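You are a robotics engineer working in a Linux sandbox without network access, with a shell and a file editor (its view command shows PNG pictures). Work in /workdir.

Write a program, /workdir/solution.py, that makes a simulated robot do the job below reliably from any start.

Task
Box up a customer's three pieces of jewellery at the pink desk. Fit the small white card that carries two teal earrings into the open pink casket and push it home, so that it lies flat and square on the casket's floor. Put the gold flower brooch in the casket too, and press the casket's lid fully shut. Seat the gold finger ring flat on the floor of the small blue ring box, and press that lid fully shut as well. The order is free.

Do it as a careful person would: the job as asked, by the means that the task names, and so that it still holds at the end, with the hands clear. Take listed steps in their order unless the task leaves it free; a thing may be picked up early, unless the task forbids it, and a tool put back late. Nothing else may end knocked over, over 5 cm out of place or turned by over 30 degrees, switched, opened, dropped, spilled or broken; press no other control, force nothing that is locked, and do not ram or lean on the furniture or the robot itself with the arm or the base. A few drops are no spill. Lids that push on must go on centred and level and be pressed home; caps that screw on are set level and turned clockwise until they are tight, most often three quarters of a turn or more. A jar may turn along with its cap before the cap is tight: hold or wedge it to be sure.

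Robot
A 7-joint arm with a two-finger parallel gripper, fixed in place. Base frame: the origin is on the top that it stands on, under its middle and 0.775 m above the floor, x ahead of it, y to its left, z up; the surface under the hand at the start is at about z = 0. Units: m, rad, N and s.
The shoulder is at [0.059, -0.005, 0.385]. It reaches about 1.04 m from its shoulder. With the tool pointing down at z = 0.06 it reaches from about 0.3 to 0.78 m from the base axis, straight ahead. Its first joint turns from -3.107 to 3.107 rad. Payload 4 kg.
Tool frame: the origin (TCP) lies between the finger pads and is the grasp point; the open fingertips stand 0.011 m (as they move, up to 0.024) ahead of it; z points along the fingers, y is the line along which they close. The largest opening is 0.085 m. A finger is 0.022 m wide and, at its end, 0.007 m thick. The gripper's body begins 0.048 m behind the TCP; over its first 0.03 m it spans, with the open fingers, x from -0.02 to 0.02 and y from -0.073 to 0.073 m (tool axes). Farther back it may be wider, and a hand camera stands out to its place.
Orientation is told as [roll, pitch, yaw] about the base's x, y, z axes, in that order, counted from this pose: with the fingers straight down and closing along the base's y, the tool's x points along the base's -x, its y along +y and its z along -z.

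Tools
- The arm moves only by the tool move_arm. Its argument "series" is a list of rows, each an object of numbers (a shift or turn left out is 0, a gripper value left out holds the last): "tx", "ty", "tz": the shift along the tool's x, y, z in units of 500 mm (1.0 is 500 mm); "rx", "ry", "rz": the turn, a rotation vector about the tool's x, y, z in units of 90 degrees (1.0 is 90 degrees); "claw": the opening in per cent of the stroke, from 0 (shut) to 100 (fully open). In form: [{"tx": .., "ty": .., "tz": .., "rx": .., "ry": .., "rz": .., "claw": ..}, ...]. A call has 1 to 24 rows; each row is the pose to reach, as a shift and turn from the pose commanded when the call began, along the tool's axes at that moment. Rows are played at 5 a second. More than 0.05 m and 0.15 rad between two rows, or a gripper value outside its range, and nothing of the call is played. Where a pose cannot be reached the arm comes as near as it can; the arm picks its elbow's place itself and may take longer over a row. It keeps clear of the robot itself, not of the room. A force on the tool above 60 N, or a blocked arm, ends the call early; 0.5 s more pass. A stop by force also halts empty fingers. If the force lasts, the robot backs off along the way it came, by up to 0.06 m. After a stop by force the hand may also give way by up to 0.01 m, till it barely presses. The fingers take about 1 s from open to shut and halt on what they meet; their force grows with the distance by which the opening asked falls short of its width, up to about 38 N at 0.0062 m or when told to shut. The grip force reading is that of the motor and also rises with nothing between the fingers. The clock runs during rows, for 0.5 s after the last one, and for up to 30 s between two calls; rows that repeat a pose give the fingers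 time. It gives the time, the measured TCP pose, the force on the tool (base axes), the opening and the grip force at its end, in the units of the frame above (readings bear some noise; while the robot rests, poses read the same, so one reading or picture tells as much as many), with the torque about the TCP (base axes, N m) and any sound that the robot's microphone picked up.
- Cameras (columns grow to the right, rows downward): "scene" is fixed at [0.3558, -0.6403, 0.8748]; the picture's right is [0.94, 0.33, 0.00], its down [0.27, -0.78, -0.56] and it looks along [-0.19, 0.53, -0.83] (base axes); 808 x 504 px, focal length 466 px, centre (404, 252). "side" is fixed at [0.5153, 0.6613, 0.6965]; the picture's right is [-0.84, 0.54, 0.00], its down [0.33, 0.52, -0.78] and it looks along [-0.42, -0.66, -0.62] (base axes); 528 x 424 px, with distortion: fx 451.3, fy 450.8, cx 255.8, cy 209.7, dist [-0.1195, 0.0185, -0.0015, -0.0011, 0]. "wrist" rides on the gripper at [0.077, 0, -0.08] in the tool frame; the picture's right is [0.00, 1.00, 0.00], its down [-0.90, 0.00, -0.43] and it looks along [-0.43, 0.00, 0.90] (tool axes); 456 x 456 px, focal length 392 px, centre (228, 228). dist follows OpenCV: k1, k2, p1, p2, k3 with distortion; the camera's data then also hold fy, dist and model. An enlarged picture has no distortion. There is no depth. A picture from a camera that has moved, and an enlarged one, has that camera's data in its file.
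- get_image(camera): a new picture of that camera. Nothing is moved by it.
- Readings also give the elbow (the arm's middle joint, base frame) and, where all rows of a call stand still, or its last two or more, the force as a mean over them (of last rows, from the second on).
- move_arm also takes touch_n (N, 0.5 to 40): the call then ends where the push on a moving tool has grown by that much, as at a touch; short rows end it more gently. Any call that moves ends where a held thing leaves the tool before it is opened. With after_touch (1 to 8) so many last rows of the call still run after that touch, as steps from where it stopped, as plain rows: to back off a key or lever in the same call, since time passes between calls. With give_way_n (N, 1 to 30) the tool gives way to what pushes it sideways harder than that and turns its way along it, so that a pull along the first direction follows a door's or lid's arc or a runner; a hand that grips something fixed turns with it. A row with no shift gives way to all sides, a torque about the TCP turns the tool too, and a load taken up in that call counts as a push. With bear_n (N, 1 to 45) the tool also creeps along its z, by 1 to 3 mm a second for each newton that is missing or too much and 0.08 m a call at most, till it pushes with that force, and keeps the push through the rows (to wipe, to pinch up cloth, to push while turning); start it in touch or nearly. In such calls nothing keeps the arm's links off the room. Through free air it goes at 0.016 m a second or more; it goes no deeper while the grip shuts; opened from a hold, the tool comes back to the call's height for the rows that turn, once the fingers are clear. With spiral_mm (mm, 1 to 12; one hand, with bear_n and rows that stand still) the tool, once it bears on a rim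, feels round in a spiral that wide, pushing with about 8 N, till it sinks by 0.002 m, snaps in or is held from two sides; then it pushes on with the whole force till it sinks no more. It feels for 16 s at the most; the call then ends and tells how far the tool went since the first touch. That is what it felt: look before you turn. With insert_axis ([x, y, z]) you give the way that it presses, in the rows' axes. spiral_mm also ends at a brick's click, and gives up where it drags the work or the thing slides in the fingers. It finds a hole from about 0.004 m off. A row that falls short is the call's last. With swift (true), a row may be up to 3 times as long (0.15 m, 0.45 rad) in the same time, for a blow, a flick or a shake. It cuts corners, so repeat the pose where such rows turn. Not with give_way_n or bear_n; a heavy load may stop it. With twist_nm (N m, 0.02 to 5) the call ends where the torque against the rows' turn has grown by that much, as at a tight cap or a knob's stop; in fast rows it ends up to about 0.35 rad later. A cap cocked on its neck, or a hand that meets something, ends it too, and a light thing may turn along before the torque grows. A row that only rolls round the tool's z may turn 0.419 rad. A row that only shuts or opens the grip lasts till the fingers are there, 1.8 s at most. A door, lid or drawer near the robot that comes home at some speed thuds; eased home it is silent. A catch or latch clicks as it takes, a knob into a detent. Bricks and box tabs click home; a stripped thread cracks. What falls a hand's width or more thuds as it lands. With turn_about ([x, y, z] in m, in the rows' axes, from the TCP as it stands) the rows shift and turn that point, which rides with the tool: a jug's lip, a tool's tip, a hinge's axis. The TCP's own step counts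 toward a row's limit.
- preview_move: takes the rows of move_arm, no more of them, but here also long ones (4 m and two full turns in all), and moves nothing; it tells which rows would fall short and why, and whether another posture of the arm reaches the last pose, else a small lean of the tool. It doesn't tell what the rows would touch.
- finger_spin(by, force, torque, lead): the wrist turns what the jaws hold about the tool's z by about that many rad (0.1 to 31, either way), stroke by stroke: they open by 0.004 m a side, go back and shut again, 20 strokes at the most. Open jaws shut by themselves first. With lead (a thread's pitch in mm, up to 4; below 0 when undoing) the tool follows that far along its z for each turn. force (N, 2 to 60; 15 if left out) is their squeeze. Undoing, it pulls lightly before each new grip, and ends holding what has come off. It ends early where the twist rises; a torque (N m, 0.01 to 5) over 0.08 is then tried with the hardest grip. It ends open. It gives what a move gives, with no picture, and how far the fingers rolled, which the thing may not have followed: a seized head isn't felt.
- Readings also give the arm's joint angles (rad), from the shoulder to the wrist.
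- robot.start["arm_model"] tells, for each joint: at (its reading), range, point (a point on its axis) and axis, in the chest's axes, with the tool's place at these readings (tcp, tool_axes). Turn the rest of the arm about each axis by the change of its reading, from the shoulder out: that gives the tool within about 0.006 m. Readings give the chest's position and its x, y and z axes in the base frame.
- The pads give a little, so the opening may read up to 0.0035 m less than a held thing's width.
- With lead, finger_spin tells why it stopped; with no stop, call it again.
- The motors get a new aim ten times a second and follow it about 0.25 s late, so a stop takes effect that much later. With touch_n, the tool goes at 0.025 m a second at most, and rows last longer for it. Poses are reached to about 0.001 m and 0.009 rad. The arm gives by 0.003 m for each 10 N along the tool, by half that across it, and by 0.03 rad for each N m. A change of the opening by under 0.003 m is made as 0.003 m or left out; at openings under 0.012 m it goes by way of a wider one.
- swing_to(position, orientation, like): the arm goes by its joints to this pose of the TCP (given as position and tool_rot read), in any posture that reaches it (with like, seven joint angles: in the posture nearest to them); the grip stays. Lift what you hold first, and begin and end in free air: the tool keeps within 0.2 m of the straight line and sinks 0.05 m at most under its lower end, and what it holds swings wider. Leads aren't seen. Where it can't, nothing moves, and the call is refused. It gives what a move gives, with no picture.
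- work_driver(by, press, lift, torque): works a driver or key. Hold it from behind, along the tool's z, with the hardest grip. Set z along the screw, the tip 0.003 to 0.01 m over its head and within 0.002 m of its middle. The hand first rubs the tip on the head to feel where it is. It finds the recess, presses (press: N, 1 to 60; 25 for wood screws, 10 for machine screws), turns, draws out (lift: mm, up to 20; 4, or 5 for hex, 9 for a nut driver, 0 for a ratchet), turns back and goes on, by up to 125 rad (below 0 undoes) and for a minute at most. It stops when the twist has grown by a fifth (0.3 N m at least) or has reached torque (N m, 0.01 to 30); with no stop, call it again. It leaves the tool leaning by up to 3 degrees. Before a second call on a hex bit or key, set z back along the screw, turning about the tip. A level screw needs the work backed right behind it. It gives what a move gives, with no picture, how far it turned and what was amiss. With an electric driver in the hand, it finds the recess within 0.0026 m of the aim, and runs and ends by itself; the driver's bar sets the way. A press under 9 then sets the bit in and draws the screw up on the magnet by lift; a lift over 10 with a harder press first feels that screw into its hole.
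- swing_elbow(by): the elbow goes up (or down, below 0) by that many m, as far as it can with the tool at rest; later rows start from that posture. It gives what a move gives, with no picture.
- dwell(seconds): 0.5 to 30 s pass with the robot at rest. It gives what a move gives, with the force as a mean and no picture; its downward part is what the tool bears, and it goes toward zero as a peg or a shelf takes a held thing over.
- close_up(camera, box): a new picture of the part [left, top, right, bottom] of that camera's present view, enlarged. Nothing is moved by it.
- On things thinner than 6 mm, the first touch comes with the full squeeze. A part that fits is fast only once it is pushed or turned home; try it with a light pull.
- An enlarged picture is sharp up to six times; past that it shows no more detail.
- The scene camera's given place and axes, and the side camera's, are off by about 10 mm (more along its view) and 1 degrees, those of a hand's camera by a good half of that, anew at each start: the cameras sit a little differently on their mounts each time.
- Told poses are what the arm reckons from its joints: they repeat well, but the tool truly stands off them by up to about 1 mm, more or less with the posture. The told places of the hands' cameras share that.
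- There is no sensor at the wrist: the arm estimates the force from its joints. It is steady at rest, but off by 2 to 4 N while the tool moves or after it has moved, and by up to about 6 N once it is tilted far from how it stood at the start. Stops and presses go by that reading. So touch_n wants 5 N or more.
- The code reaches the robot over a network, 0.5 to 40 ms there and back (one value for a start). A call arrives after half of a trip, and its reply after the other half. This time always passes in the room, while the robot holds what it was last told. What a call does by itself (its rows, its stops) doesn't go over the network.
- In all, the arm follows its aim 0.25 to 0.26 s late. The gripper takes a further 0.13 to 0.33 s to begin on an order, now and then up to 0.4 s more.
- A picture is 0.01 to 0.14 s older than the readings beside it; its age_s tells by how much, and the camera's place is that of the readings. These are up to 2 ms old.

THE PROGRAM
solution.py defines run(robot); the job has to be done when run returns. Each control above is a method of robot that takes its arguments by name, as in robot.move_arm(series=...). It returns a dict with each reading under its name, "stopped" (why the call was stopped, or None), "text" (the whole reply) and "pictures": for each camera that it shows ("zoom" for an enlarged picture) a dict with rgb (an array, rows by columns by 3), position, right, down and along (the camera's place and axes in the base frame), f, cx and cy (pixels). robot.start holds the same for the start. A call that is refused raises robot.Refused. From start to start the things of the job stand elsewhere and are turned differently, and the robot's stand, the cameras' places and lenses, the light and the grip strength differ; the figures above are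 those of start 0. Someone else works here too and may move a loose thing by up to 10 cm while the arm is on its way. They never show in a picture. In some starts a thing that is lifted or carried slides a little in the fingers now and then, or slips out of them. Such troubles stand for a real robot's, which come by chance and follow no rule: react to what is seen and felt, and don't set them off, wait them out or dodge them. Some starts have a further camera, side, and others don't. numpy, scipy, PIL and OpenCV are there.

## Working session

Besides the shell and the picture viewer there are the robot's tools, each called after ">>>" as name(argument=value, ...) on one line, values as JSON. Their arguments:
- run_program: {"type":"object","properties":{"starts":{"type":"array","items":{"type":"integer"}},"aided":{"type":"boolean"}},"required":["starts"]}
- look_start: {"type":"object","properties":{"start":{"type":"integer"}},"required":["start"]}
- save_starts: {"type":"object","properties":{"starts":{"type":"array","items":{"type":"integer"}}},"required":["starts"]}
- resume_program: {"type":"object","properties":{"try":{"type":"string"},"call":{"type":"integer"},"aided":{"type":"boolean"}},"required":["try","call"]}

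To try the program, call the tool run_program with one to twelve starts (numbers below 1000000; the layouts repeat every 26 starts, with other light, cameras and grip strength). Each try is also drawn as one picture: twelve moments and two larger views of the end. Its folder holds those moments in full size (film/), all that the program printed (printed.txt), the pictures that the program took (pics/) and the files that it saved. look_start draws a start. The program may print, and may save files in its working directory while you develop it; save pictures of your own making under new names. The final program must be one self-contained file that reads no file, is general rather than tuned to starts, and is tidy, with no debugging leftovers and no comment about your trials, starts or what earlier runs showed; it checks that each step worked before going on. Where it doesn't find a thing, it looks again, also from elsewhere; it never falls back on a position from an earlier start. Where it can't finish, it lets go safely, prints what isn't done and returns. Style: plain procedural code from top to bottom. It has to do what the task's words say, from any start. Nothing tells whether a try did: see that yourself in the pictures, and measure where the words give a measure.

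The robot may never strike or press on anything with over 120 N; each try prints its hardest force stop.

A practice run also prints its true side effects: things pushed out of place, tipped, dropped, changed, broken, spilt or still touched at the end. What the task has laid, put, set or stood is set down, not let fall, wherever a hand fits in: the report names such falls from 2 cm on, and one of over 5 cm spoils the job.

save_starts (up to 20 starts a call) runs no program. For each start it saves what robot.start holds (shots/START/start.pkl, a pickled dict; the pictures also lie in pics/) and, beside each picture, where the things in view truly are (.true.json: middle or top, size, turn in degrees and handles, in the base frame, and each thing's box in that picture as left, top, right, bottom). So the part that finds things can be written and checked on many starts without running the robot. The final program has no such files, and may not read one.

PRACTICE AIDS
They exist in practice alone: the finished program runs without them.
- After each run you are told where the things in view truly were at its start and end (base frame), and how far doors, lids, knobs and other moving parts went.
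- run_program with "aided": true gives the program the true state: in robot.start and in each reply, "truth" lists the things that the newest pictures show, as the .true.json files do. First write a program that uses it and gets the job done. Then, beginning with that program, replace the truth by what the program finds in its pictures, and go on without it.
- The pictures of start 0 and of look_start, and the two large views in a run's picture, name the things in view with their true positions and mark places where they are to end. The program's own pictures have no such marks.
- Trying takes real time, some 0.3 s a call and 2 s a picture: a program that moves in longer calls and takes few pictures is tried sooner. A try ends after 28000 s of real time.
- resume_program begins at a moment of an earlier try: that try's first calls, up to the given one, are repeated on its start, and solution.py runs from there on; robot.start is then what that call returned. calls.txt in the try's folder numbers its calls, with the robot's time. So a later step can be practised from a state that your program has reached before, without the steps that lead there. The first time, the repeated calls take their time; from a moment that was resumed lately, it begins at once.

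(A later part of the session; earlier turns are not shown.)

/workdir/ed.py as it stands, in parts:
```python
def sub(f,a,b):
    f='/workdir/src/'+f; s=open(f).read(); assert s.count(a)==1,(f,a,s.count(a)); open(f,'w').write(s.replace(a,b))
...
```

```bash
cd /workdir; cat src/f_job.py
```

```text
# ----------------------------------------------------------------------------------- the job

def fingers_on(job, name, angles, opening, height):
    """The tools and TCPs that bring the fingertips to a piece, at these angles and this height over its base."""
    base, pose = job.last_seen[name]
    tools = attitude(*angles.T)
    pinch = np.zeros((len(tools), 3))
    pinch[:, 0] = -0.007 * np.clip(angles[:, 1] / 0.3, -1, 1)
    pinch[:, 2] = fingertip(opening) - 0.003
    tcps = placed(np.array([[PIECES[name].hold, 0, 0]]), pose) - np.einsum('nij,nj->ni', tools, pinch)
    tcps[:, 2] = base + height + lowest(tools, opening)
    return tools, tcps


def approaches(job, name, tools, tcps, angles):
    """Routes along the tool to a piece; upright ones that begin with the piece in view cost least."""
    base, pose = job.last_seen[name]
    hovers = tcps - HOVER * tools[:, :, 2]
    rim = circle(max(PIECES[name].half), base + 0.004, 8) + [*pose[:2], 0]
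    unseen = hidden(rim, (hovers + tools @ LENS)[:, None], solids(job)).mean(1)
    return np.stack([hovers, tcps], 1), 3 * angles[:, 1] ** 2 + 150 * angles[:, 2] ** 2 + 3 * unseen


def grasps(job, name):
    """Ways of taking a piece: the tools, the TCPs as the fingers close, and the angles."""
    piece = PIECES[name]
    headings = np.radians(np.arange(0, 360, 10)) if piece.round else job.last_seen[name][1][2] + np.array([0, np.pi])
    angles = lattice(headings, PITCHES, [0] if piece.round else np.radians([-5, -2.5, 0, 2.5, 5]))
    return *fingers_on(job, name, angles, piece.grip, piece.gap), angles


def hold_of(job, name, tcp, tool):
    """How a piece sits in the fingers when they take it at this pose."""
    base, pose = job.last_seen[name]
    heading = np.arctan2(tool[1, 0], tool[0, 0])
    offset = (np.r_[pose[:2], base] - tcp) @ turn('z', heading) * [1, 0, 1]
    turned = 0.0 if PIECES[name].round else wrap(pose[2] - heading)
    return Record(name=name, offset=offset, lean=turn('z', -heading) @ tool, turned=turned)


def card_end(job):
    """The sign of the casket's y at the card's end: the one far from the arm, unless the brooch lies there."""
    pose = job.poses['casket']
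    far = np.sign((pose[:2] - ARM_AXIS) @ turn('z', pose[2])[:2, 1]) or 1.0
    brooch = job.poses.get('brooch', pose)
    return -far if inside(job, 'casket', brooch) and relative(brooch, pose)[1] * far > 0.01 else far


def placings(job, held):
    """Ways of lowering the piece in the fingers onto the floor of its box."""
    piece = PIECES[held.name]
    box, pose = BOXES[piece.box], job.poses[piece.box]
    # A shift is towards the card's end of the casket; a lapse is the share of the piece's offset left uncorrected.
    if held.name == 'card':
        headings, shifts, lapses = np.array([0, np.pi]) - wrap(2 * held.turned) / 2, [CARD_SHIFT], [0]
    elif held.name == 'brooch':
        headings, shifts, lapses = np.radians(np.arange(0, 360, 10)), [-0.008, -0.002, 0.004], [0]
    else:
        headings, shifts, lapses = np.radians(np.arange(0, 360, 45)), [0.0], [0, 0.33, 0.67, 1]
    heading, roll, shift, lapse = lattice(pose[2] + headings, np.radians([-2.5, 0, 2.5]), shifts, lapses).T
    tools = turn('z', heading) @ turn('x', roll) @ held.lean
    spots = np.c_[0 * shift, shift * (card_end(job) if piece.box == 'casket' else 0), 0 * shift + box.floor]
    offsets = held.offset * (1 - np.outer(lapse, [1, 0, 0]))
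    tcps = placed(spots, pose) - np.einsum('nij,nj->ni', tools, offsets @ held.lean)
    costs = 100 * roll ** 2 + 0.3 * (1 + np.cos(heading - pose[2])) + 0.3 * (lapse * held.offset[0] / RING_PLAY) ** 2
    return tools, np.stack([tcps + LIFT * UP, tcps, tcps + HOVER * UP], 1), costs


def draggings(job, name, shift, hook=False):
    """Ways of drawing a piece this far with the shut fingers, pressed on it or with a corner hooked into it."""
    pitches = PITCHES[abs(PITCHES) > 0.4] if hook else PITCHES
    angles = lattice(np.radians(np.arange(0, 360, 15)), pitches, [0])
    tools, tcps = fingers_on(job, name, angles, 0.0, 0.002 if hook else PIECES[name].height)
    routes, costs = approaches(job, name, tools, tcps, angles)
    if hook:
        # The flat of the fingertips would ride up on the piece rather than draw it.
        costs += 2 * ramp(np.sign(angles[:, 1]) * (tools[:, :, 0] @ shift) / np.linalg.norm(shift), 0, 0.7)
    return tools, np.concatenate([routes, routes[:, ::-1] + shift], 1), costs


def draw_along(job, shift, bite):
    """From a touch, sink in by the bite and draw the fingers along."""
    straight(job, job.tcp - bite * UP, job.tool)
    straight(job, job.tcp + shift, job.tool, 0.002, touch_n=15)
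    straight(job, job.tcp + 0.008 * UP, job.tool)


def drag(job, name, shift, hook=False):
    """Feel down onto a piece with the shut fingers and draw it this far."""
    (_, tcp, _, hover), tool = line_up(job, lambda: draggings(job, name, shift, hook), 0.0, lambda: refresh(job, name))
    if feel(job, tcp + (max(PIECES[name].half) + 0.002) * UP, tool, 0.004, 7):
        raise Trouble(f'the fingers met something over the {name}')
    feel(job, tcp - 0.012 * UP, tool)
    draw_along(job, shift, -0.0015 if hook else 0.001)
    straight(job, hover, tool, 0.01)
    pose = job.last_seen[name][1] + 0.8 * shift
    job.last_seen[name] = level_under(job, name, pose), pose
    job.veiled.discard(name)


def lay_flat(job, name):
    """Draw a piece that has come to rest on edge, leaning or on a rim to where it has room to lie flat."""
    points = sight_askew(job, name)
    x, y, z = points.mean(0)
    job.last_seen[name] = z, np.array([x, y, job.last_seen[name][1][2]])
    job.veiled.add(name)
    spreads, axes = np.linalg.eigh(np.cov(points[:, :2].T))
    on_edge = name == 'ring' and spreads[0] < 0.45 * spreads[1]
    hook = name == 'ring' and not on_edge
    radius = min(PIECES[name].half)
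    ways = np.outer([-1, 1], np.r_[axes[:, 0], 0]) if on_edge else circle(1, 0, 8)
    shifts = np.vstack([share * radius * ways for share in (1.2, 2)])
    flat = np.vstack([np.c_[circle(share * radius, 0, 24), np.full(24, 0.006)] for share in (0.35, 0.7, 1)])
    start = np.array([x, y, 0.015])
    costs = crowding(job, start + shifts, np.eye(3)[None], flat) + 10 * hidden(start + shifts, start, solids(job))
    costs += [20 * np.linalg.norm(shift) + tightness(job, *draggings(job, name, shift, hook), hand_shape(0.0))
              for shift in shifts]
    drag(job, name, shifts[costs.argmin()], hook)


def recover(job, name):
    """Find a piece whose place isn't known; if it isn't lying flat near its last place, look for it askew."""
    with suppress(Missing):
        for _ in range(3 if name in job.last_seen else 0):
            with suppress(Missing):
                return find(job, name, looks=4)
            lay_flat(job, name)
    return find(job, name)


def way_out(job, name, tools, routes, costs, shape):
    """A short and free way over the desk to where a piece can be taken best."""
    pose = job.last_seen[name][1]
    rim = np.c_[placed(rim_of(name), pose * [0, 0, 1]) + 0.002 * UP, np.full(len(rim_of(name)), 0.003)]
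    ways = []
    for shift in np.vstack([circle(length, 0, 12) for length in (0.02, 0.035, 0.055)]):
        path = np.r_[pose[:2], 0] + np.outer([0.33, 0.67, 1], shift)
        cost = 20 * np.linalg.norm(shift) + 6 * crowding(job, path, np.eye(3)[None], rim).mean()
        cost += 10 * np.mean(~job.desk[cells_of(circle(0.05, 0) + path[-1])])
        ways.append((cost + choose(job, tools[::4], routes[::4] + shift, costs[::4], shape)[0], shift))
    return min(ways, key=lambda way: way[0])[1]


def placing_costs(job, name):
    """For each way of taking a piece, the cost of laying it into its box afterwards."""
    tools, tcps, angles = grasps(job, name)
    twists = posture(tcps, tools)[:, 3]
    costs = np.full(len(tools), np.inf)
    for pitch in PITCHES:
        k = np.argmin(abs(angles[:, 1] - pitch) + abs(angles[:, 2]))
        held = hold_of(job, name, tcps[k], tools[k])
        ways = placings(job, held)
        cost, best = choose(job, *ways, hand_shape(PIECES[name].grip + RELEASE, held))
        if best is not None:
            roll = abs(twists - posture(ways[1][best, -1], ways[0][best])[3])
            costs = np.where(angles[:, 1] == pitch, cost + 0.12 * roll, costs)
    return costs


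def make_room(job, name):
    """Draw a piece out into the open if the fingers don't fit round it, or keep failing to take it there."""
    shape = hand_shape(PIECES[name].opening)
    for stuck in (len(job.tried) in STUCK_AFTER, False):
        tools, tcps, angles = grasps(job, name)
        routes, costs = approaches(job, name, tools, tcps, angles)
        costs += placing_costs(job, name)
        if not stuck and tightness(job, tools, routes, costs, shape) < 1:
            return
        shift = way_out(job, name, tools, routes, costs, shape)
        if tightness(job, *draggings(job, name, shift), hand_shape(0.0)) > 0.7:
            return
        drag(job, name, shift)
        find(job, name)


def pick(job, name):
    """Take a piece from where it lies, in a way that also lets it be laid into its box."""
    piece = PIECES[name]
    opening = piece.grip + BOX_PLAY if job.last_seen[name][0] else piece.opening
    later = placing_costs(job, name)

    def options():
        tools, tcps, angles = grasps(job, name)
        routes, costs = approaches(job, name, tools, tcps, angles)
        return tools, routes, costs + later

    (_, tcp), tool = line_up(job, options, opening, lambda: refresh(job, name))
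    reach = lowest(tool, piece.grip) - lowest(tool, job.opening) + piece.gap - 0.001 * (name == 'card')
    contact = tcp - reach * UP
    if not feel(job, contact - 0.008 * tool[:, 2], tool, 0.005, 8):
        straight(job, contact - 0.004 * UP, tool, 0.001, touch_n=6)
    raised = job.tcp[2] - contact[2]
    if raised > (0.018 if job.tried else 0.003):
        raise Trouble(f'the fingers met something over the {name}')
    # A piece that has been missed before may be propped up on something.
    propped = raised if raised > 0.003 else 0.0
    tcp[2] = contact[2] + (propped or np.clip(raised, -0.0015, 0.001)) + reach
    straight(job, tcp, tool)
    set_fingers(job, 0.0)
    if abs(job.opening - piece.grip) > 0.14 * piece.grip:
        width = job.opening
        set_fingers(job, opening)
        del job.poses[name]
        raise Trouble(f'the fingers closed to {1000 * width:.0f} mm, which is not the {name}')
    job.held = hold_of(job, name, job.tcp - propped * UP, tool)
    job.taken_at = job.tcp, job.tool
    del job.poses[name]
    job.veiled.discard(name)
    job.laid.discard(name)
    for view in job.views:
        view.peaks[name] = []
    if straight(job, job.tcp + LIFT * tool[:, 2] / tool[2, 2], tool, 0.01):
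        raise Trouble(f'the {name} could not be lifted')


def let_go(job):
    """Open the fingers just enough to leave the piece where it stands, and rise from it."""
    name, grip = job.held.name, job.opening
    base, pose = held_pose(job)
    job.last_seen[name] = max(base, 0.0), pose
    job.held = None
    set_fingers(job, min(grip + RELEASE, PIECES[name].grip + BOX_PLAY))
    if job.opening < grip + 0.001:
        set_fingers(job, grip + 0.003)
    straight(job, job.tcp + HOVER * UP, job.tool, 0.008)


def place(job, name):
    """Lower the piece in the fingers onto the floor of its box, push it home and let go."""
    piece = PIECES[name]
    box = BOXES[piece.box]

    def look():
        if name == 'card':
            refresh_held_card(job)
        elif name == 'ring':
            refresh_held_ring(job)
        refresh(job, piece.box)

    (_, tcp, _), tool = line_up(job, lambda: placings(job, job.held), job.opening + RELEASE, look)
    if not feel(job, tcp + 0.006 * UP, tool, 0.004, 7):
        straight(job, tcp - 0.005 * UP, tool, 0.001, touch_n=6)
    if job.tcp[2] > tcp[2] + 0.0065:
        raise Trouble(f'the {name} did not reach the floor of the {piece.box}')
    if name == 'card':
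        inward = turn('z', job.poses['casket'][2])[:, 1] * card_end(job) * (CARD_HOME - CARD_SHIFT)
        straight(job, job.tcp + 0.002 * UP, tool)
        straight(job, job.tcp + inward, tool, 0.002)
    if piece.push:
        straight(job, job.tcp - 0.012 * UP, tool, 0.001, touch_n=piece.push)
    let_go(job)
    job.last_seen[name] = box.floor, job.last_seen[name][1]
    job.laid.add(name)


def lies_well(job, name):
    """Look whether a piece lies on the floor of its box; the card must be square and off the brooch."""
    piece = PIECES[name]
    refresh(job, name)
    base, pose = job.last_seen[name]
    if base != BOXES[piece.box].floor:
        return False
    refresh(job, piece.box)
    if name == 'card':
        askew = abs(wrap(2 * (pose[2] - job.poses[piece.box][2]))) / 2
        apart = np.linalg.norm(np.maximum(abs(relative(job.poses.get('brooch', pose + 1), pose)) - piece.half, 0))
        if askew > np.radians(3) or apart < PIECES['brooch'].half[0] - 0.008:
            return False
    return inside(job, piece.box, pose, min(piece.half) - 0.004)


def shove(job, name, stroke, look, beyond=0.0):
    """Lower the shut fingers to a box's floor and push along the stroke, which is in the box's frame."""
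    def options():
        pose = job.poses[name]
        ends = placed(np.c_[stroke(), [0, 0]], pose)
        way = (ends[1] - ends[0]) / np.linalg.norm(ends[1] - ends[0])
        heading, pitch, roll = lattice(pose[2] + np.radians([0, 90, 180, 270]), LEANS, LEANS).T
        tools = attitude(heading, pitch, roll)
        first, last = ends[:, None] + shut_fingers(tools, way) + (BOXES[name].floor + 0.002) * UP
        costs = 3 * (pitch ** 2 + roll ** 2) + 0.3 * (1 + np.cos(heading - pose[2]))
        return tools, np.stack([first + HOVER * UP, first, last, last + HOVER * UP], 1), costs

    (_, first, last, _), tool = line_up(job, options, 0.0, look)
    way = (last - first) / np.linalg.norm(last - first)
    if not feel(job, first, tool, 0.004, 7):
        feel(job, last + beyond * way, tool, 0.003, 8)
        straight(job, job.tcp - 0.003 * way, tool)
    straight(job, job.tcp + HOVER * UP, tool, 0.01)


def nudge_brooch(job):
    """Slide the brooch to one end of the casket, to make room for the card."""
    box, radius = BOXES['casket'], PIECES['brooch'].half[0]
    goal = WALL + radius + 0.0015 - box.half[1]

    def brooch_at():
        return relative(job.poses['brooch'], job.poses['casket']) * [1, card_end(job)]

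    def stroke():
        x, y = brooch_at()
        return np.array([[x, y + radius + 0.007], [x, goal + radius]]) * [1, card_end(job)]

    for _ in range(3):
        if brooch_at()[1] < goal + 0.005:
            return
        shove(job, 'casket', stroke, lambda: (refresh(job, 'brooch'), refresh(job, 'casket')))
        expected = placed(np.array([[brooch_at()[0], card_end(job) * goal, 0]]), job.poses['casket'])[0]
        job.last_seen['brooch'] = box.floor, expected
        if not lies_well(job, 'brooch'):
            raise Trouble('the brooch is not in the casket')
    raise Trouble('the brooch would not slide aside')


def centre_ring(job):
    """Draw the ring to the middle of its box, where it has no wall to lean on."""
    for _ in range(3):
        ring, box = job.last_seen['ring'][1], job.poses['ring box']
        if abs(relative(ring, box)).max() < RING_PLAY:
            return
        drag(job, 'ring', np.r_[box[:2] - ring[:2], 0], hook=True)
        find(job, 'ring box')
        if not lies_well(job, 'ring'):
            raise Trouble('the ring is not in the ring box')
    raise Trouble('the ring would not come to the middle of its box')


def free_ring(job):
    """If the ring lies close behind the lid of its box, slide the empty box a little away from it."""
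    x, y = relative(job.poses['ring'], job.poses['ring box'])
    inner = BOXES['ring box'].half[0] - WALL
    if inner < x < 0.075 and abs(y) < 0.055 and 'ring box' not in job.slid:
        shove(job, 'ring box', lambda: [[-PAD_HALF, 0], [-inner, 0]], lambda: refresh(job, 'ring box'), BOX_SLIDE)
        pose = job.poses['ring box']
        job.slid['ring box'] = -BOX_SLIDE * turn('z', pose[2])[:, 0]
        job.last_seen['ring box'] = 0.0, pose + job.slid['ring box']
        find(job, 'ring box')
        find(job, 'ring')


def pack(job, name):
    """Put a piece into its box, unless it lies well there already, and check the outcome."""
    piece = PIECES[name]
    if job.held and len(job.tried) > 1:
        put_back(job)
    if piece.box not in job.poses or job.tried:
        find(job, piece.box)
    if not job.held:
        if name not in job.poses:
            recover(job, name)
        if name == 'ring':
            free_ring(job)
        may_stay = job.last_seen[name][0] and (name != 'card' or name in job.laid)
        if not (may_stay and lies_well(job, name)):
            if not job.last_seen[name][0]:
                make_room(job, name)
            pick(job, name)
    if job.held:
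        place(job, name)
        if not lies_well(job, name):
            raise Trouble(f'the {name} does not lie well in the {piece.box}')
    if name == 'brooch':
        nudge_brooch(job)
    elif name == 'ring':
        centre_ring(job)


def shut(job, name):
    """Swing a lid over with the shut fingers, draw a slid box back, press the lid home and check its height."""
    box = BOXES[name]
    if name not in job.poses:
        find(job, name)

    def options():
        pose = job.poses[name]
        headings = pose[2] + np.radians([0, 90, 150, 165, 180, 195, 210, 270])
        heading, pitch, roll = lattice(headings, LEANS, LEANS).T
        tools = attitude(heading, pitch, roll)
        hinge, lid_axes = lid_frame(box, np.linspace(LID_OPEN, 0.15, 9))
        arc = hinge + lid_axes @ [-1.5 * box.half[0], 0, box.lid]
        behind = arc[0] + [0.015, 0, 0]
        way = placed(np.vstack([behind + [0, 0, HOVER], behind, arc]), pose)
        backward = turn('z', pose[2])[:, 0]
        costs = 5 * (pitch ** 2 + roll ** 2) + 0.5 * (1 + np.cos(heading - pose[2]))
        costs += 3 * ramp(tools[:, :, 2] @ backward, 0, 0.3)
        return tools, way + shut_fingers(tools, -backward)[:, None], costs

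    route, tool = line_up(job, options, 0.0, lambda: refresh(job, name), without=name)
    if feel(job, route[1], tool, 0.005, 7):
        raise Trouble(f'the fingers met something behind the lid of the {name}')
    arc = np.vstack([np.linspace(a, b, 4)[1:] for a, b in zip(route[1:], route[2:])])
    for tcps in (arc[:12], arc[12:]):
        play(job, tcps, np.array([tool] * len(tcps)), touch_n=12)
    top = box.rim + 0.001 + box.lid
    below = np.r_[route[-1, :2], top + lowest(tool, 0) - 0.015]
    if name in job.slid and straight(job, below, tool, 0.001, touch_n=LID_PUSHES[0]):
        back = -job.slid.pop(name)
        draw_along(job, back, 0.001)
        below += back
        settle(job, name, 0.0, job.poses[name] + back)
    for force in LID_PUSHES:
        pressed = straight(job, below, tool, 0.001, touch_n=force)
        if pressed and -0.005 < job.tcp[2] - lowest(job.tool, 0) - top < 0.0012:
            job.lids[name] = 0.0
            break
    straight(job, job.tcp + HOVER * UP, tool, 0.01)
    if job.lids[name]:
        raise Trouble(f'the lid of the {name} is not shut')


def back_off(job):
    """After trouble, draw the hand up out of whatever it is near, and unwind the arm if it is twisted."""
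    if job.tcp[2] < 0.12:
        straight(job, job.tcp + 0.02 * UP, job.tool, 0.005, touch_n=15)
        straight(job, job.tcp - 0.05 * job.tool[:, 2], job.tool, 0.01, touch_n=15)
    if abs(job.joints[4]) > 2.0:
        unwind(job)


def put_back(job):
    """Set the piece in the fingers down where it was taken from."""
    tcp, tool = job.taken_at
    travel(job, tcp + HOVER * UP, tool)
    feel(job, tcp - 0.003 * UP, tool, 0.003)
    let_go(job)


def attempt(job, step, *names, tries=8):
    """Carry out a step, afresh and in another way after each trouble; tells whether it was done."""
    job.tried = []
    while tries > 0:
        job.chosen = None
        job.veiled.clear()
        try:
            step(job, *names)
            return True
        except Trouble as trouble:
            print(f'{step.__name__}: {trouble}')
            tries -= 3 if isinstance(trouble, Missing) else 1
            if job.chosen is not None:
                job.tried.append(job.chosen)
        try:
            back_off(job)
        except Trouble as trouble:
            print(f'{step.__name__}: {trouble}')
    return False


def withdraw(job):
    """Raise the hand clear of everything."""
    start = posture(job.tcp, job.tool)
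    start[2] = max(start[2], 0.28)
    travel(job, *tool_pose(start))


def new_job(robot):
    """All that is known about the robot and the desk, kept up to date as the job goes on."""
    job = Record(
        robot=robot,
        fix=np.zeros(6),                          # the wrist camera's calibration
        cast=np.zeros(3, np.float32),             # the colour cast of its pictures
        views=[],                                 # the pictures kept for searching
        heights=[],                               # the map of the clutter
        poses={},                                 # the things whose place is known
        last_seen={},                             # for each thing, the level it lay on and its pose
        looked_from=[],                           # where the camera has been in the present search
        veiled=set(),                             # things that can't be seen from the working pose
        lids={name: LID_OPEN for name in BOXES},
        held=None,                                # the piece in the fingers and how it sits there
        laid=set(),                               # the pieces that the hand has laid into their box
        slid={})                                  # how far a box has been slid out of the way
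    note(job, robot.start)
    recarve(job)
    return job


def run(robot):
    job = new_job(robot)
    if not attempt(job, survey, tries=2):
        print('Not done: the desk could not be surveyed, so nothing was packed.')
        return
    for box in BOXES:
        attempt(job, find, box, tries=1)
    recarve(job)
    for name in PIECES:
        attempt(job, find, name, tries=1)
    undone = []
    for box in BOXES:
        missing = []
        for name, piece in PIECES.items():
            if piece.box == box and not attempt(job, pack, name):
                missing.append(f'the {name} is not packed')
                if job.held:
                    attempt(job, put_back, tries=2)
        if missing or not attempt(job, shut, box, tries=2):
            undone += missing + [f'the {box} is not shut']
    attempt(job, withdraw, tries=2)
    if undone:
        print('Not done: ' + '; '.join(undone) + '.')
    else:
        print('All three pieces are packed and both lids are shut.')
```

```bash
cd /workdir; cat src/z_dev.py h5.py lg.sh ed.py; ls runs | tail -30; grep -h -A8 '>> unwind' runs/04[23]_*/log.txt | cut -c1-220 | head -80
```

```text
# ======================= dev logging =======================
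import pickle, time as _time
np.set_printoptions(precision=4, suppress=True, linewidth=200)
_D = Record(n=0, truth={}, t=0, calls=0, job=None, t0=_time.time(), log=open('log.txt', 'w'))
_N = {'ring': 'finger ring', 'brooch': 'flower brooch', 'card': 'drop earring card', 'casket': 'pink trinket casket', 'ring box': 'blue ring box'}
def _log(*a):
    print('%3d %5.1f' % (_D.calls, _D.t), *a, file=_D.log, flush=True)
_print = print
def print(*a, **k):
    if 'file' in k: return _print(*a, **k)
    _print('[%d]' % _D.calls, *a); _log('PRINT', *a)
def _true(name):
    t = _D.truth.get(_N[name])
    if t: 
        c = t.get('centre', t.get('top')); return np.array([c[0], c[1], np.radians(t['yaw'] + 90)]), c[2], t.get('tilt')
def _err(name, pose):
    t = _true(name)
    return '' if t is None or pose is None else 'err %s z%.3f' % (np.r_[(pose - t[0])[:2] * 1000, np.degrees(wrap(pose[2] - t[0][2]))].round(1), t[1])
class _Robot:
    def __init__(self, r): self.r = r; self.start = r.start; self.Refused = r.Refused
    def __getattr__(self, k):
        def f(**kw):
            rep = getattr(self.r, k)(**kw); _D.calls += 1; _D.t = rep.get('time', _D.t)
            for t in rep.get('truth') or []: _D.truth[t['name']] = t
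            if k in ('get_image', 'close_up'):
                j = _D.job; pic = dict(list(rep['pictures'].values())[0])
                pickle.dump(dict(pic=pic, kind=k, truth=rep.get('truth'), **{a: getattr(j, a, None) for a in ('fix', 'tcp', 'tool', 'opening', 'poses', 'lids', 'last_seen', 'cast')}, held=j.held and vars(j.held), blocks=hand_blocks(j)), open('v%03d.pkl' % _D.calls, 'wb'))
            elif k == 'preview_move':
                _log('  preview', rep['text'][:150].replace('\n', ' '))
            else:
                _log('   ', k[:4], len(kw.get('series', [])), {a: b for a, b in kw.items() if a != 'series'} or '', np.array(rep['position']), 'w', rep['gripper_width'], 'F', np.array(rep['ft_force']).round(1), 'q', np.array(rep['joint angles']).round(2), (rep['stopped'] or '')[:70], rep.get('sound', ''))
            return rep
        return f
def _wrap(name, after):
    f = globals()[name]
    def g(*a, **k):
        r = f(*a, **k); after(r, *a, **k); return r
    g.__name__ = name; globals()[name] = g
def _enter(name):
    f = globals()[name]
    def g(job, *a, **k):
        _D.job = job; _log('>>', name, *[x for x in a if isinstance(x, str)]); return f(job, *a, **k)
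    g.__name__ = name; globals()[name] = g
def _scan(r, view, name, centre, reach, base=0.0, cell=0.002):
    if cell < 0.002: _log('  scan', name, 'score %.2f' % r[0][0], r[0][1], _err(name, r[0][1]))
_wrap('scan', _scan)
_wrap('fit_edges', lambda r, view, name, pose, *a, **k: _log('  edges', name, 'crisp %.2f' % r[1], 'moved', np.r_[(r[0] - pose)[:2] * 1000, np.degrees(r[0][2] - pose[2])].round(1), _err(name, r[0])))
_wrap('calibrate', lambda r, *a: _log('  fix', r))
def _choose(r, job, tools, routes, costs, shape, without=None):
    import sys
    if sys._getframe(2).f_code.co_name in ('placing_costs', 'way_out', 'tightness'): return
    if r[1] is None: return _log('  choose none')
    T = tools[r[1]]; q = posture(routes[r[1], -1], T)
    _log('  choose %.2f own %.2f' % (r[0], costs[r[1]]), 'crowd', crowding(job, routes[r[1]], T[None], shape, without=without).round(2), 'head %.0f pitch %.0f roll %.0f' % tuple(np.degrees([np.arctan2(T[1, 1], T[0, 1]) + np.pi / 2, np.arctan2(T[2, 0], -T[2, 2]), np.arcsin(-T[2, 1])])), 'r %.3f az %.0f tw %.0f' % (q[0], np.degrees(q[1]), np.degrees(q[3])))
_wrap('choose', _choose)
for _n in ('survey', 'find', 'recover', 'lay_flat', 'sight_askew', 'pick', 'place', 'lies_well', 'nudge_brooch', 'shove', 'drag', 'make_room', 'unwind', 'shut', 'back_off', 'put_back', 'withdraw'): _enter(_n)
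def _held(r, job):
    b, p = held_pose(job); t = _true('ring')
    _log('  held ring offset', job.held.offset, 'true rel', t and (relative(t[0], p) * 1000).round(1), t and round(t[1] - b, 4))
_wrap('refresh_held_ring', _held)
_wrap('way_out', lambda r, *a: _log('  way_out', r))
_wrap('drag', lambda r, job, name, shift, *a, **k: _log('  dragged', shift, 'now', job.last_seen[name][1], 'true', _true(name), 'box', _true(PIECES[name].box)))
_run = run
def run(robot):
    for t in robot.start.get('truth') or []: _D.truth[t['name']] = t
    try: _run(_Robot(robot))
    finally:
        j = _D.job
        pickle.dump({a: getattr(j, a, None) for a in ('carved', 'desk', 'heights', 'poses', 'last_seen', 'fix', 'cast')}, open('map.pkl', 'wb'))
        import resource; _log('real %.0fs' % (_time.time() - _D.t0), 'MB', resource.getrusage(0).ru_maxrss // 1024, 'cast', j.cast)
def _askew(r, job, name):
    s, a = np.linalg.eigh(np.cov(r[:, :2].T)); _log('  askew', len(r), 'middle', r.mean(0), 'sd', np.sqrt(s), 'minor', a[:, 0], 'true', _true(name))
_wrap('sight_askew', _askew)
_wrap('tightness', lambda r, *a: _log('  tightness %.2f' % r))
def _way(r, job, tcp, tool):
    if job.held: _log('  way', *[tool_pose(p)[0].round(3) for p in r])
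_wrap('way_to', _way)

# harness: each piece is let fall once on the last stretch to its box
_play = play
_H = Record(done={'ring'}, rng=None)
def play(job, tcps, tools, **options):
    if job.held and job.held.name not in _H.done and not options:
        name = job.held.name; box = PIECES[name].box
        if _H.rng is None: _H.rng = np.random.default_rng(int(job.views[0].rgb.sum())); _H.d = {n: _H.rng.uniform(-1.0, 0.5) for n in PIECES}
        level = tools @ job.held.lean.T
        mid = tcps + level @ job.held.offset
        out = (abs(relative(mid, job.poses[box])) - BOXES[box].half).max(1)
        hit = np.nonzero(out < _H.d[name] * min(PIECES[name].half))[0]
        if len(hit):
            k = hit[0]; _H.done.add(name)
            prev = tcps[k - 1] if k else job.tcp; po = out[k - 1] if k else (abs(relative(held_pose(job)[1], job.poses[box])) - BOXES[box].half).max()
            s = np.clip((po - _H.d[name] * min(PIECES[name].half)) / max(po - out[k], 1e-6), 0, 1)
            _play(job, np.vstack([tcps[:k], prev + s * (tcps[k] - prev)]), tools[:k + 1])
            _log('HARNESS drop', name, _H.d[name], held_pose(job))
            held, job.held = job.held, None
            set_fingers(job, job.opening + 0.012); straight(job, job.tcp + 0.02 * UP, job.tool); job.held = held
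            set_fingers(job, 0.0)
    return _play(job, tcps, tools, **options)
#!/bin/bash
# lg.sh run_start from to [all]
f=/workdir/runs/$1/log.txt
awk -v a=$2 -v b=$3 '$1>=a && $1<=b' $f | sed -e 's/ q \[[^]]*\]//' -e 's/stopped in row \([0-9]*\): the force on the tool changed.*/TOUCH\1/' -e "s/{'touch_n': \([0-9]*\)}/t\1/" -e 's/  */ /g' | if [ -z "$4" ]; then grep -v ' move \| dwel '; else cat; fi | cut -c1-200
def sub(f,a,b):
    f='/workdir/src/'+f; s=open(f).read(); assert s.count(a)==1,(f,a,s.count(a)); open(f,'w').write(s.replace(a,b))
def func(f,name,new):
    import re
    f='/workdir/src/'+f; s=open(f).read()
    m=re.search(r'^def %s\(.*?(?=^def |^# ---|\Z)'%name,s,re.S|re.M); assert m,name
    open(f,'w').write(s[:m.start()]+(new.strip('\n')+'\n\n\n' if new else '')+s[m.end():])
038_start130
038_start131
038_start132
038_start133
038_start134
038_start135
039_start124
040_start124
041_start0
041_start1
041_start17
041_start18
041_start20
041_start3
041_start7
041_start8
042_start1
042_start14
042_start16
042_start2
042_start20
042_start22
042_start8
042_start9
043_start1
043_start14
043_start20
043_start22
043_start8
043_start9
109 144.1 >> unwind
110 145.0     move 2  [ 0.3274 -0.1876  0.2198] w 0.0 F [-1.5  0.8  0.7] q [-1.08  0.33 -0.63  2.3  -2.56 -0.48  2.21]  
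111 145.9     move 2  [ 0.3513 -0.1853  0.2763] w 0.0 F [-1.7  0.7  0.5] q [-1.29  0.24 -0.84  2.18 -2.8  -0.63  2.45]  
112 149.4     swin 0 {'position': [0.46045047907142106, -0.281301595642609, 0.33923143329463645], 'orientation': [-0.23136866408953305, 0.6736114664091497, 2.091486672323361], 'like': [-1.0478021862644233, 0.210666666666
113 152.8     swin 0 {'position': [0.4970436553887747, -0.19817832451427314, 0.3362722393642779], 'orientation': [-0.43765622720592035, 0.5505053694772393, 2.183401898370557], 'like': [-0.8096043725288464, 0.180333333333
114 156.2     swin 0 {'position': [0.3515381091187577, -0.1856079521777206, 0.27625733069904634], 'orientation': [-0.06482125640277614, 0.18060893258492672, 2.22390807256397], 'like': [-0.5714065587932696, 0.15, 0.0, 2.2
114 156.2 >> recover ring
114 156.2 >> find ring
114 156.2   choose 0.05 own 0.00 crowd [0.] head 270 pitch 15 roll -0 r 0.279 az -12 tw -78
--
211 294.8 >> unwind
212 296.6     move 3  [ 0.3623 -0.189   0.2204] w 0.0 F [ 0.   1.9 -0.3] q [-0.49  0.27  0.15  2.37  2.68 -0.22 -0.32]  
213 297.4     move 1  [ 0.3637 -0.1889  0.2189] w 0.0 F [ 0.   2.1 -0.4] q [-0.48  0.27  0.15  2.37  2.68 -0.22 -0.32]  
214 298.4     move 2  [ 0.3491 -0.1892  0.2772] w 0.0 F [ 1.9  1.7 -0.5] q [-0.22  0.15  0.42  2.21  3.01 -0.61 -0.65]  
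215 299.2     move 1  [ 0.3485 -0.1905  0.2759] w 0.0 F [ 2.2  0.8 -0.5] q [-0.2   0.15  0.43  2.21  3.03 -0.6  -0.68]  
216 302.1     swin 0 {'position': [0.4714315533158823, -0.20646481697745514, 0.3263452360710884], 'orientation': [0.5390559993044757, -0.30912554502341427, -1.3822997837103843], 'like': [-0.29773749599832106, 0.15, 0.321
217 305.0     swin 0 {'position': [0.47715277124553285, -0.2875517136074129, 0.36121259955486656], 'orientation': [0.6004332427629104, -0.5490060165638959, -1.5549302652315857], 'like': [-0.39347499199664204, 0.15, 0.214
218 308.6     swin 0 {'position': [0.39777125714683875, -0.3040274478304196, 0.3249764351535309], 'orientation': [0.3102538908824033, -0.5299569502573553, -1.5487293716782526], 'like': [-0.4892124879949631, 0.15, 0.10699
219 311.5     swin 0 {'position': [0.3487359133002776, -0.18967883001965205, 0.27615366473039127], 'orientation': [0.13718019031377482, -0.13404135523955008, -1.3864686715086847], 'like': [-0.5849499839932841, 0.15, 0.0,
--
392 523.3 >> unwind
393 524.3     move 2  [ 0.2901 -0.1384  0.2196] w 0.0 F [-0.1 -0.1 -2.7] q [-1.34  0.42 -1.01  2.32 -2.55 -0.68  0.59]  
394 525.7     swin 0 {'by': 0.3} [ 0.2901 -0.1382  0.2193] w 0.0 F [ 1.1  1.3 -0.7] q [-1.11  0.31 -0.69  2.32 -2.79 -0.6   0.86]  
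395 526.8     move 3  [ 0.3571 -0.1767  0.2772] w 0.0 F [-1.7  0.9  0. ] q [-1.18  0.22 -0.75  2.17 -2.85 -0.64  0.94]  
396 527.5     move 1  [ 0.3571 -0.1763  0.2758] w 0.0 F [-0.6  0.7  0.3] q [-1.19  0.22 -0.76  2.19 -2.86 -0.61  0.96]  
397 528.2     move 1  [ 0.3572 -0.1764  0.2756] w 0.0 F [-1.4  0.4 -0.3] q [-1.18  0.22 -0.75  2.18 -2.85 -0.62  0.94]  
398 531.7     swin 0 {'position': [0.46672160234965815, -0.27262356501256735, 0.34137036332769466], 'orientation': [-0.6939403612007853, -0.16073664327406734, 0.7016368572398546], 'like': [-0.9639596023381002, 0.19866666
399 535.1     swin 0 {'position': [0.5030288434899848, -0.1868837613025016, 0.33849622392950085], 'orientation': [-0.6074207249519462, -0.35796520748220884, 0.8958782370005248], 'like': [-0.7519192046762004, 0.1743333333
400 538.6     swin 0 {'position': [0.3570053708440082, -0.1764267019052784, 0.2761514081836923], 'orientation': [-0.1818319697125994, -0.060669983926475046, 0.7125710243360625], 'like': [-0.5398788070143006, 0.15, 0.0, 2
--
429 568.2 >> unwind
430 569.7     move 4  [ 0.1962 -0.2037  0.2202] w 0.0347 F [-0.1  1.4  0.7] q [-1.39  0.46  0.28  2.3  -0.7   0.98 -0.22]  
431 570.5     move 1  [ 0.1976 -0.2028  0.2199] w 0.0347 F [-1.5  0.3  1.4] q [-1.38  0.47  0.27  2.28 -0.69  0.99 -0.24]  
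432 572.4     move 7  [ 0.1371 -0.3364  0.2766] w 0.0347 F [ 0.1  1.2 -1.1] q [-0.96  0.15  0.45  2.22 -0.14  0.6  -0.95]  
433 573.1     move 1  [ 0.1385 -0.337   0.2753] w 0.0347 F [-0.2  0.8 -0.1] q [-0.95  0.15  0.45  2.21 -0.13  0.61 -0.96]  
434 574.8     swin 0 {'position': [0.13795831555357732, -0.33651862614357214, 0.2761468381331488], 'orientation': [-0.17112584538789238, 0.08655199280949555, 0.6879854220643988], 'like': [-1.34701499485256, 0.15, 0.0, 2.
435 580.1     move 24  [ 0.1972 -0.2064  0.2279] w 0.0347 F [0.8 1.3 0.3] q [-2.    0.44 -0.62  2.29 -0.29  0.74  1.89]  
436 581.5     move 4  [ 0.2123 -0.1903  0.2197] w 0.0347 F [0.8 1.3 1.4] q [-2.12  0.6  -0.79  2.3  -0.21  0.7   2.25]  
437 583.9     move 9  [ 0.2769 -0.1401  0.1061] w 0.0347 F [0.9 0.6 0.9] q [-1.78  1.   -0.69  2.47 -0.19  0.04  2.19]  
--
263 351.3 >> unwind
264 352.9     move 4  [-0.0476 -0.2003  0.2196] w 0.0444 F [1.2 2.3 0.4] q [-3.06  0.52 -1.04  2.27 -2.8  -0.79  1.84]  
265 354.1     swin 0 {'by': 0.3} [-0.0473 -0.2003  0.2193] w 0.0444 F [2.7 0.4 0.2] q [-2.93  0.44 -0.84  2.28 -2.96 -0.76  2.02]  
266 355.1     swin 0 {'by': 0.3} [-0.0474 -0.2003  0.2192] w 0.0444 F [ 1.4  2.5 -1. ] q [-2.87  0.4  -0.74  2.28 -3.02 -0.75  2.1 ]  
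267 356.6     move 4  [-0.1441 -0.2789  0.2768] w 0.0444 F [0.9 3.2 2.6] q [-2.82  0.21 -0.7   2.18 -2.89 -0.62  2.  ]  
268 360.0     swin 0 {'position': [-0.25281570592997593, -0.3752051819167433, 0.34291787707392507], 'orientation': [-0.549340430115993, 0.47581334196530944, -0.14334974057969394], 'like': [-2.614142935567642, 0.189333333
269 363.4     swin 0 {'position': [-0.17047415332905844, -0.4219278863562139, 0.34012939680096776], 'orientation': [-0.6479945155947993, 0.2764448135535962, 0.03586067414354127], 'like': [-2.4112858711352843, 0.169666666
270 366.9     swin 0 {'position': [-0.14447269268387802, -0.27830287596925596, 0.2762204345883671], 'orientation': [-0.14860519149912593, 0.12114104862501285, 0.04188503312297897], 'like': [-2.2084288067029263, 0.15, 0.0
270 366.9 >> find casket
--
135 169.8 >> unwind
136 171.3     move 4  [ 0.3873 -0.1801  0.2198] w 0.0248 F [-1.4  1.2 -2.5] q [ 0.16  0.42  0.82  2.21 -0.56  0.53  0.26]  
137 172.4     swin 0 {'by': 0.3} [ 0.3874 -0.1801  0.2194] w 0.0248 F [-0.9  1.6 -2.2] q [ 0.06  0.39  0.68  2.2  -0.44  0.5   0.14]  
138 173.3     move 2  [ 0.3673 -0.1569  0.2759] w 0.0248 F [ 0.   0.4 -2.5] q [ 0.22  0.17  0.8   2.22 -0.24  0.61 -0.03]  
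139 176.0     swin 0 {'position': [0.3676031273214204, -0.1571214753493272, 0.2760573219650707], 'orientation': [-0.05800526523603766, 0.18266129034644396, 2.3557975517894563], 'like': [-0.4762918867944295, 0.15, 0.0, 2.
140 181.1     move 23  [ 0.4421 -0.234   0.2205] w 0.0248 F [-1.   1.5 -1.3] q [-0.86  0.51 -0.48  1.96  0.55  0.6   1.84]  
141 182.6     move 5  [ 0.4527 -0.2431  0.1439] w 0.0248 F [-0.8  0.5 -0.4] q [-0.74  0.67 -0.32  1.98  0.7   0.42  1.72]  
142 183.9     move 1  [ 0.4527 -0.2431  0.1439] w 0.0 F [-0.7  0.3 -0.4] q [-0.74  0.67 -0.32  1.98  0.7   0.42  1.72]  
143 183.9   edges ring box crisp 0.00 moved [0. 0. 0.] err [ 0.2 -1.7  0.1] z0.012
--
 95 116.5 >> unwind
 96 118.3     move 4  [ 0.1495 -0.3884  0.2191] w 0.0248 F [ 0.2  0.2 -1.7] q [-0.7   0.42  0.77  2.22 -0.64  0.41  0.38]  
 97 119.4     move 3  [ 0.1495 -0.3337  0.276 ] w 0.0248 F [ 1.  -1.4 -0.8] q [-0.42  0.22  1.05  2.22 -0.36  0.64  0.15]  
 98 121.4     swin 0 {'position': [0.14667750638122856, -0.3287377963710844, 0.26696841485205114], 'orientation': [-0.04349798812144989, 0.14972922054105542, 1.5638986402721327], 'like': [-0.8665419734263906, 0.183, 0.52
 99 123.5     swin 0 {'position': [0.15001403214266124, -0.3334618272331736, 0.2760798741143789], 'orientation': [-0.050514076884071946, 0.1848730357341366, 1.562417438003003], 'like': [-1.3110839468527813, 0.15, 0.0, 2.
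100 128.9     move 23  [ 0.1498 -0.4763  0.2201] w 0.0248 F [ 0.2 -2.2 -0.1] q [-1.71  0.58 -0.51  1.84  0.56  0.66  1.92]  
101 129.6     move 1  [ 0.1512 -0.4765  0.2205] w 0.0248 F [ 0.2 -1.4 -0.7] q [-1.7   0.58 -0.51  1.84  0.56  0.66  1.92]  
102 131.3     move 5  [ 0.1498 -0.4913  0.1442] w 0.0248 F [ 0.8 -0.3 -0.1] q [-1.61  0.73 -0.38  1.85  0.68  0.5   1.81]  
103 132.4     move 1  [ 0.1493 -0.4913  0.1439] w 0.0 F [ 0.8  0.  -0.3] q [-1.61  0.73 -0.38  1.85  0.68  0.5   1.82]  
--
151 207.9 >> unwind
152 208.8     move 1  [0.2775 0.161  0.2206] w 0.0544 F [ 0.5  1.1 -2.7] q [ 1.23  0.35  0.09  2.35  0.69  0.71 -2.04]  
153 210.5     move 6  [0.1996 0.3161 0.2772] w 0.0544 F [-2.4 -0.9 -2.6] q [ 1.02  0.15 -0.15  2.19  0.04  0.61 -1.51]  
154 211.6     swin 0 {'position': [0.1988983031445079, 0.3162375931335379, 0.2760551151062298], 'orientation': [-0.1904636244068354, 0.020513540703803068, 2.8296288449672913], 'like': [1.1529219933058672, 0.15, 0.0, 2.2,
155 215.5     move 16  [0.3033 0.1153 0.2403] w 0.0544 F [0.2 1.1 0.4] q [ 0.87  0.24  0.44  2.25 -0.07  0.75 -2.46]  
157 215.5   scan brooch score 0.86 [0.2978 0.1068 0.    ] err [ -0.2   0.8 -30. ] z0.005
157 215.5 >> make_room brooch
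157 215.5   tightness 0.00
157 215.5 >> pick brooch
--
```

```bash
cd /workdir; python3 - <<'E'
from ed import *
sub('f_job.py',"""        job.last_seen['brooch'] = box.floor, expected
""","""        job.last_seen['brooch'] = box.floor, expected
        job.veiled.discard('brooch')
""")
E
./build.sh dev; awk 'length>120' core.py | wc -l
```

```text
0
```

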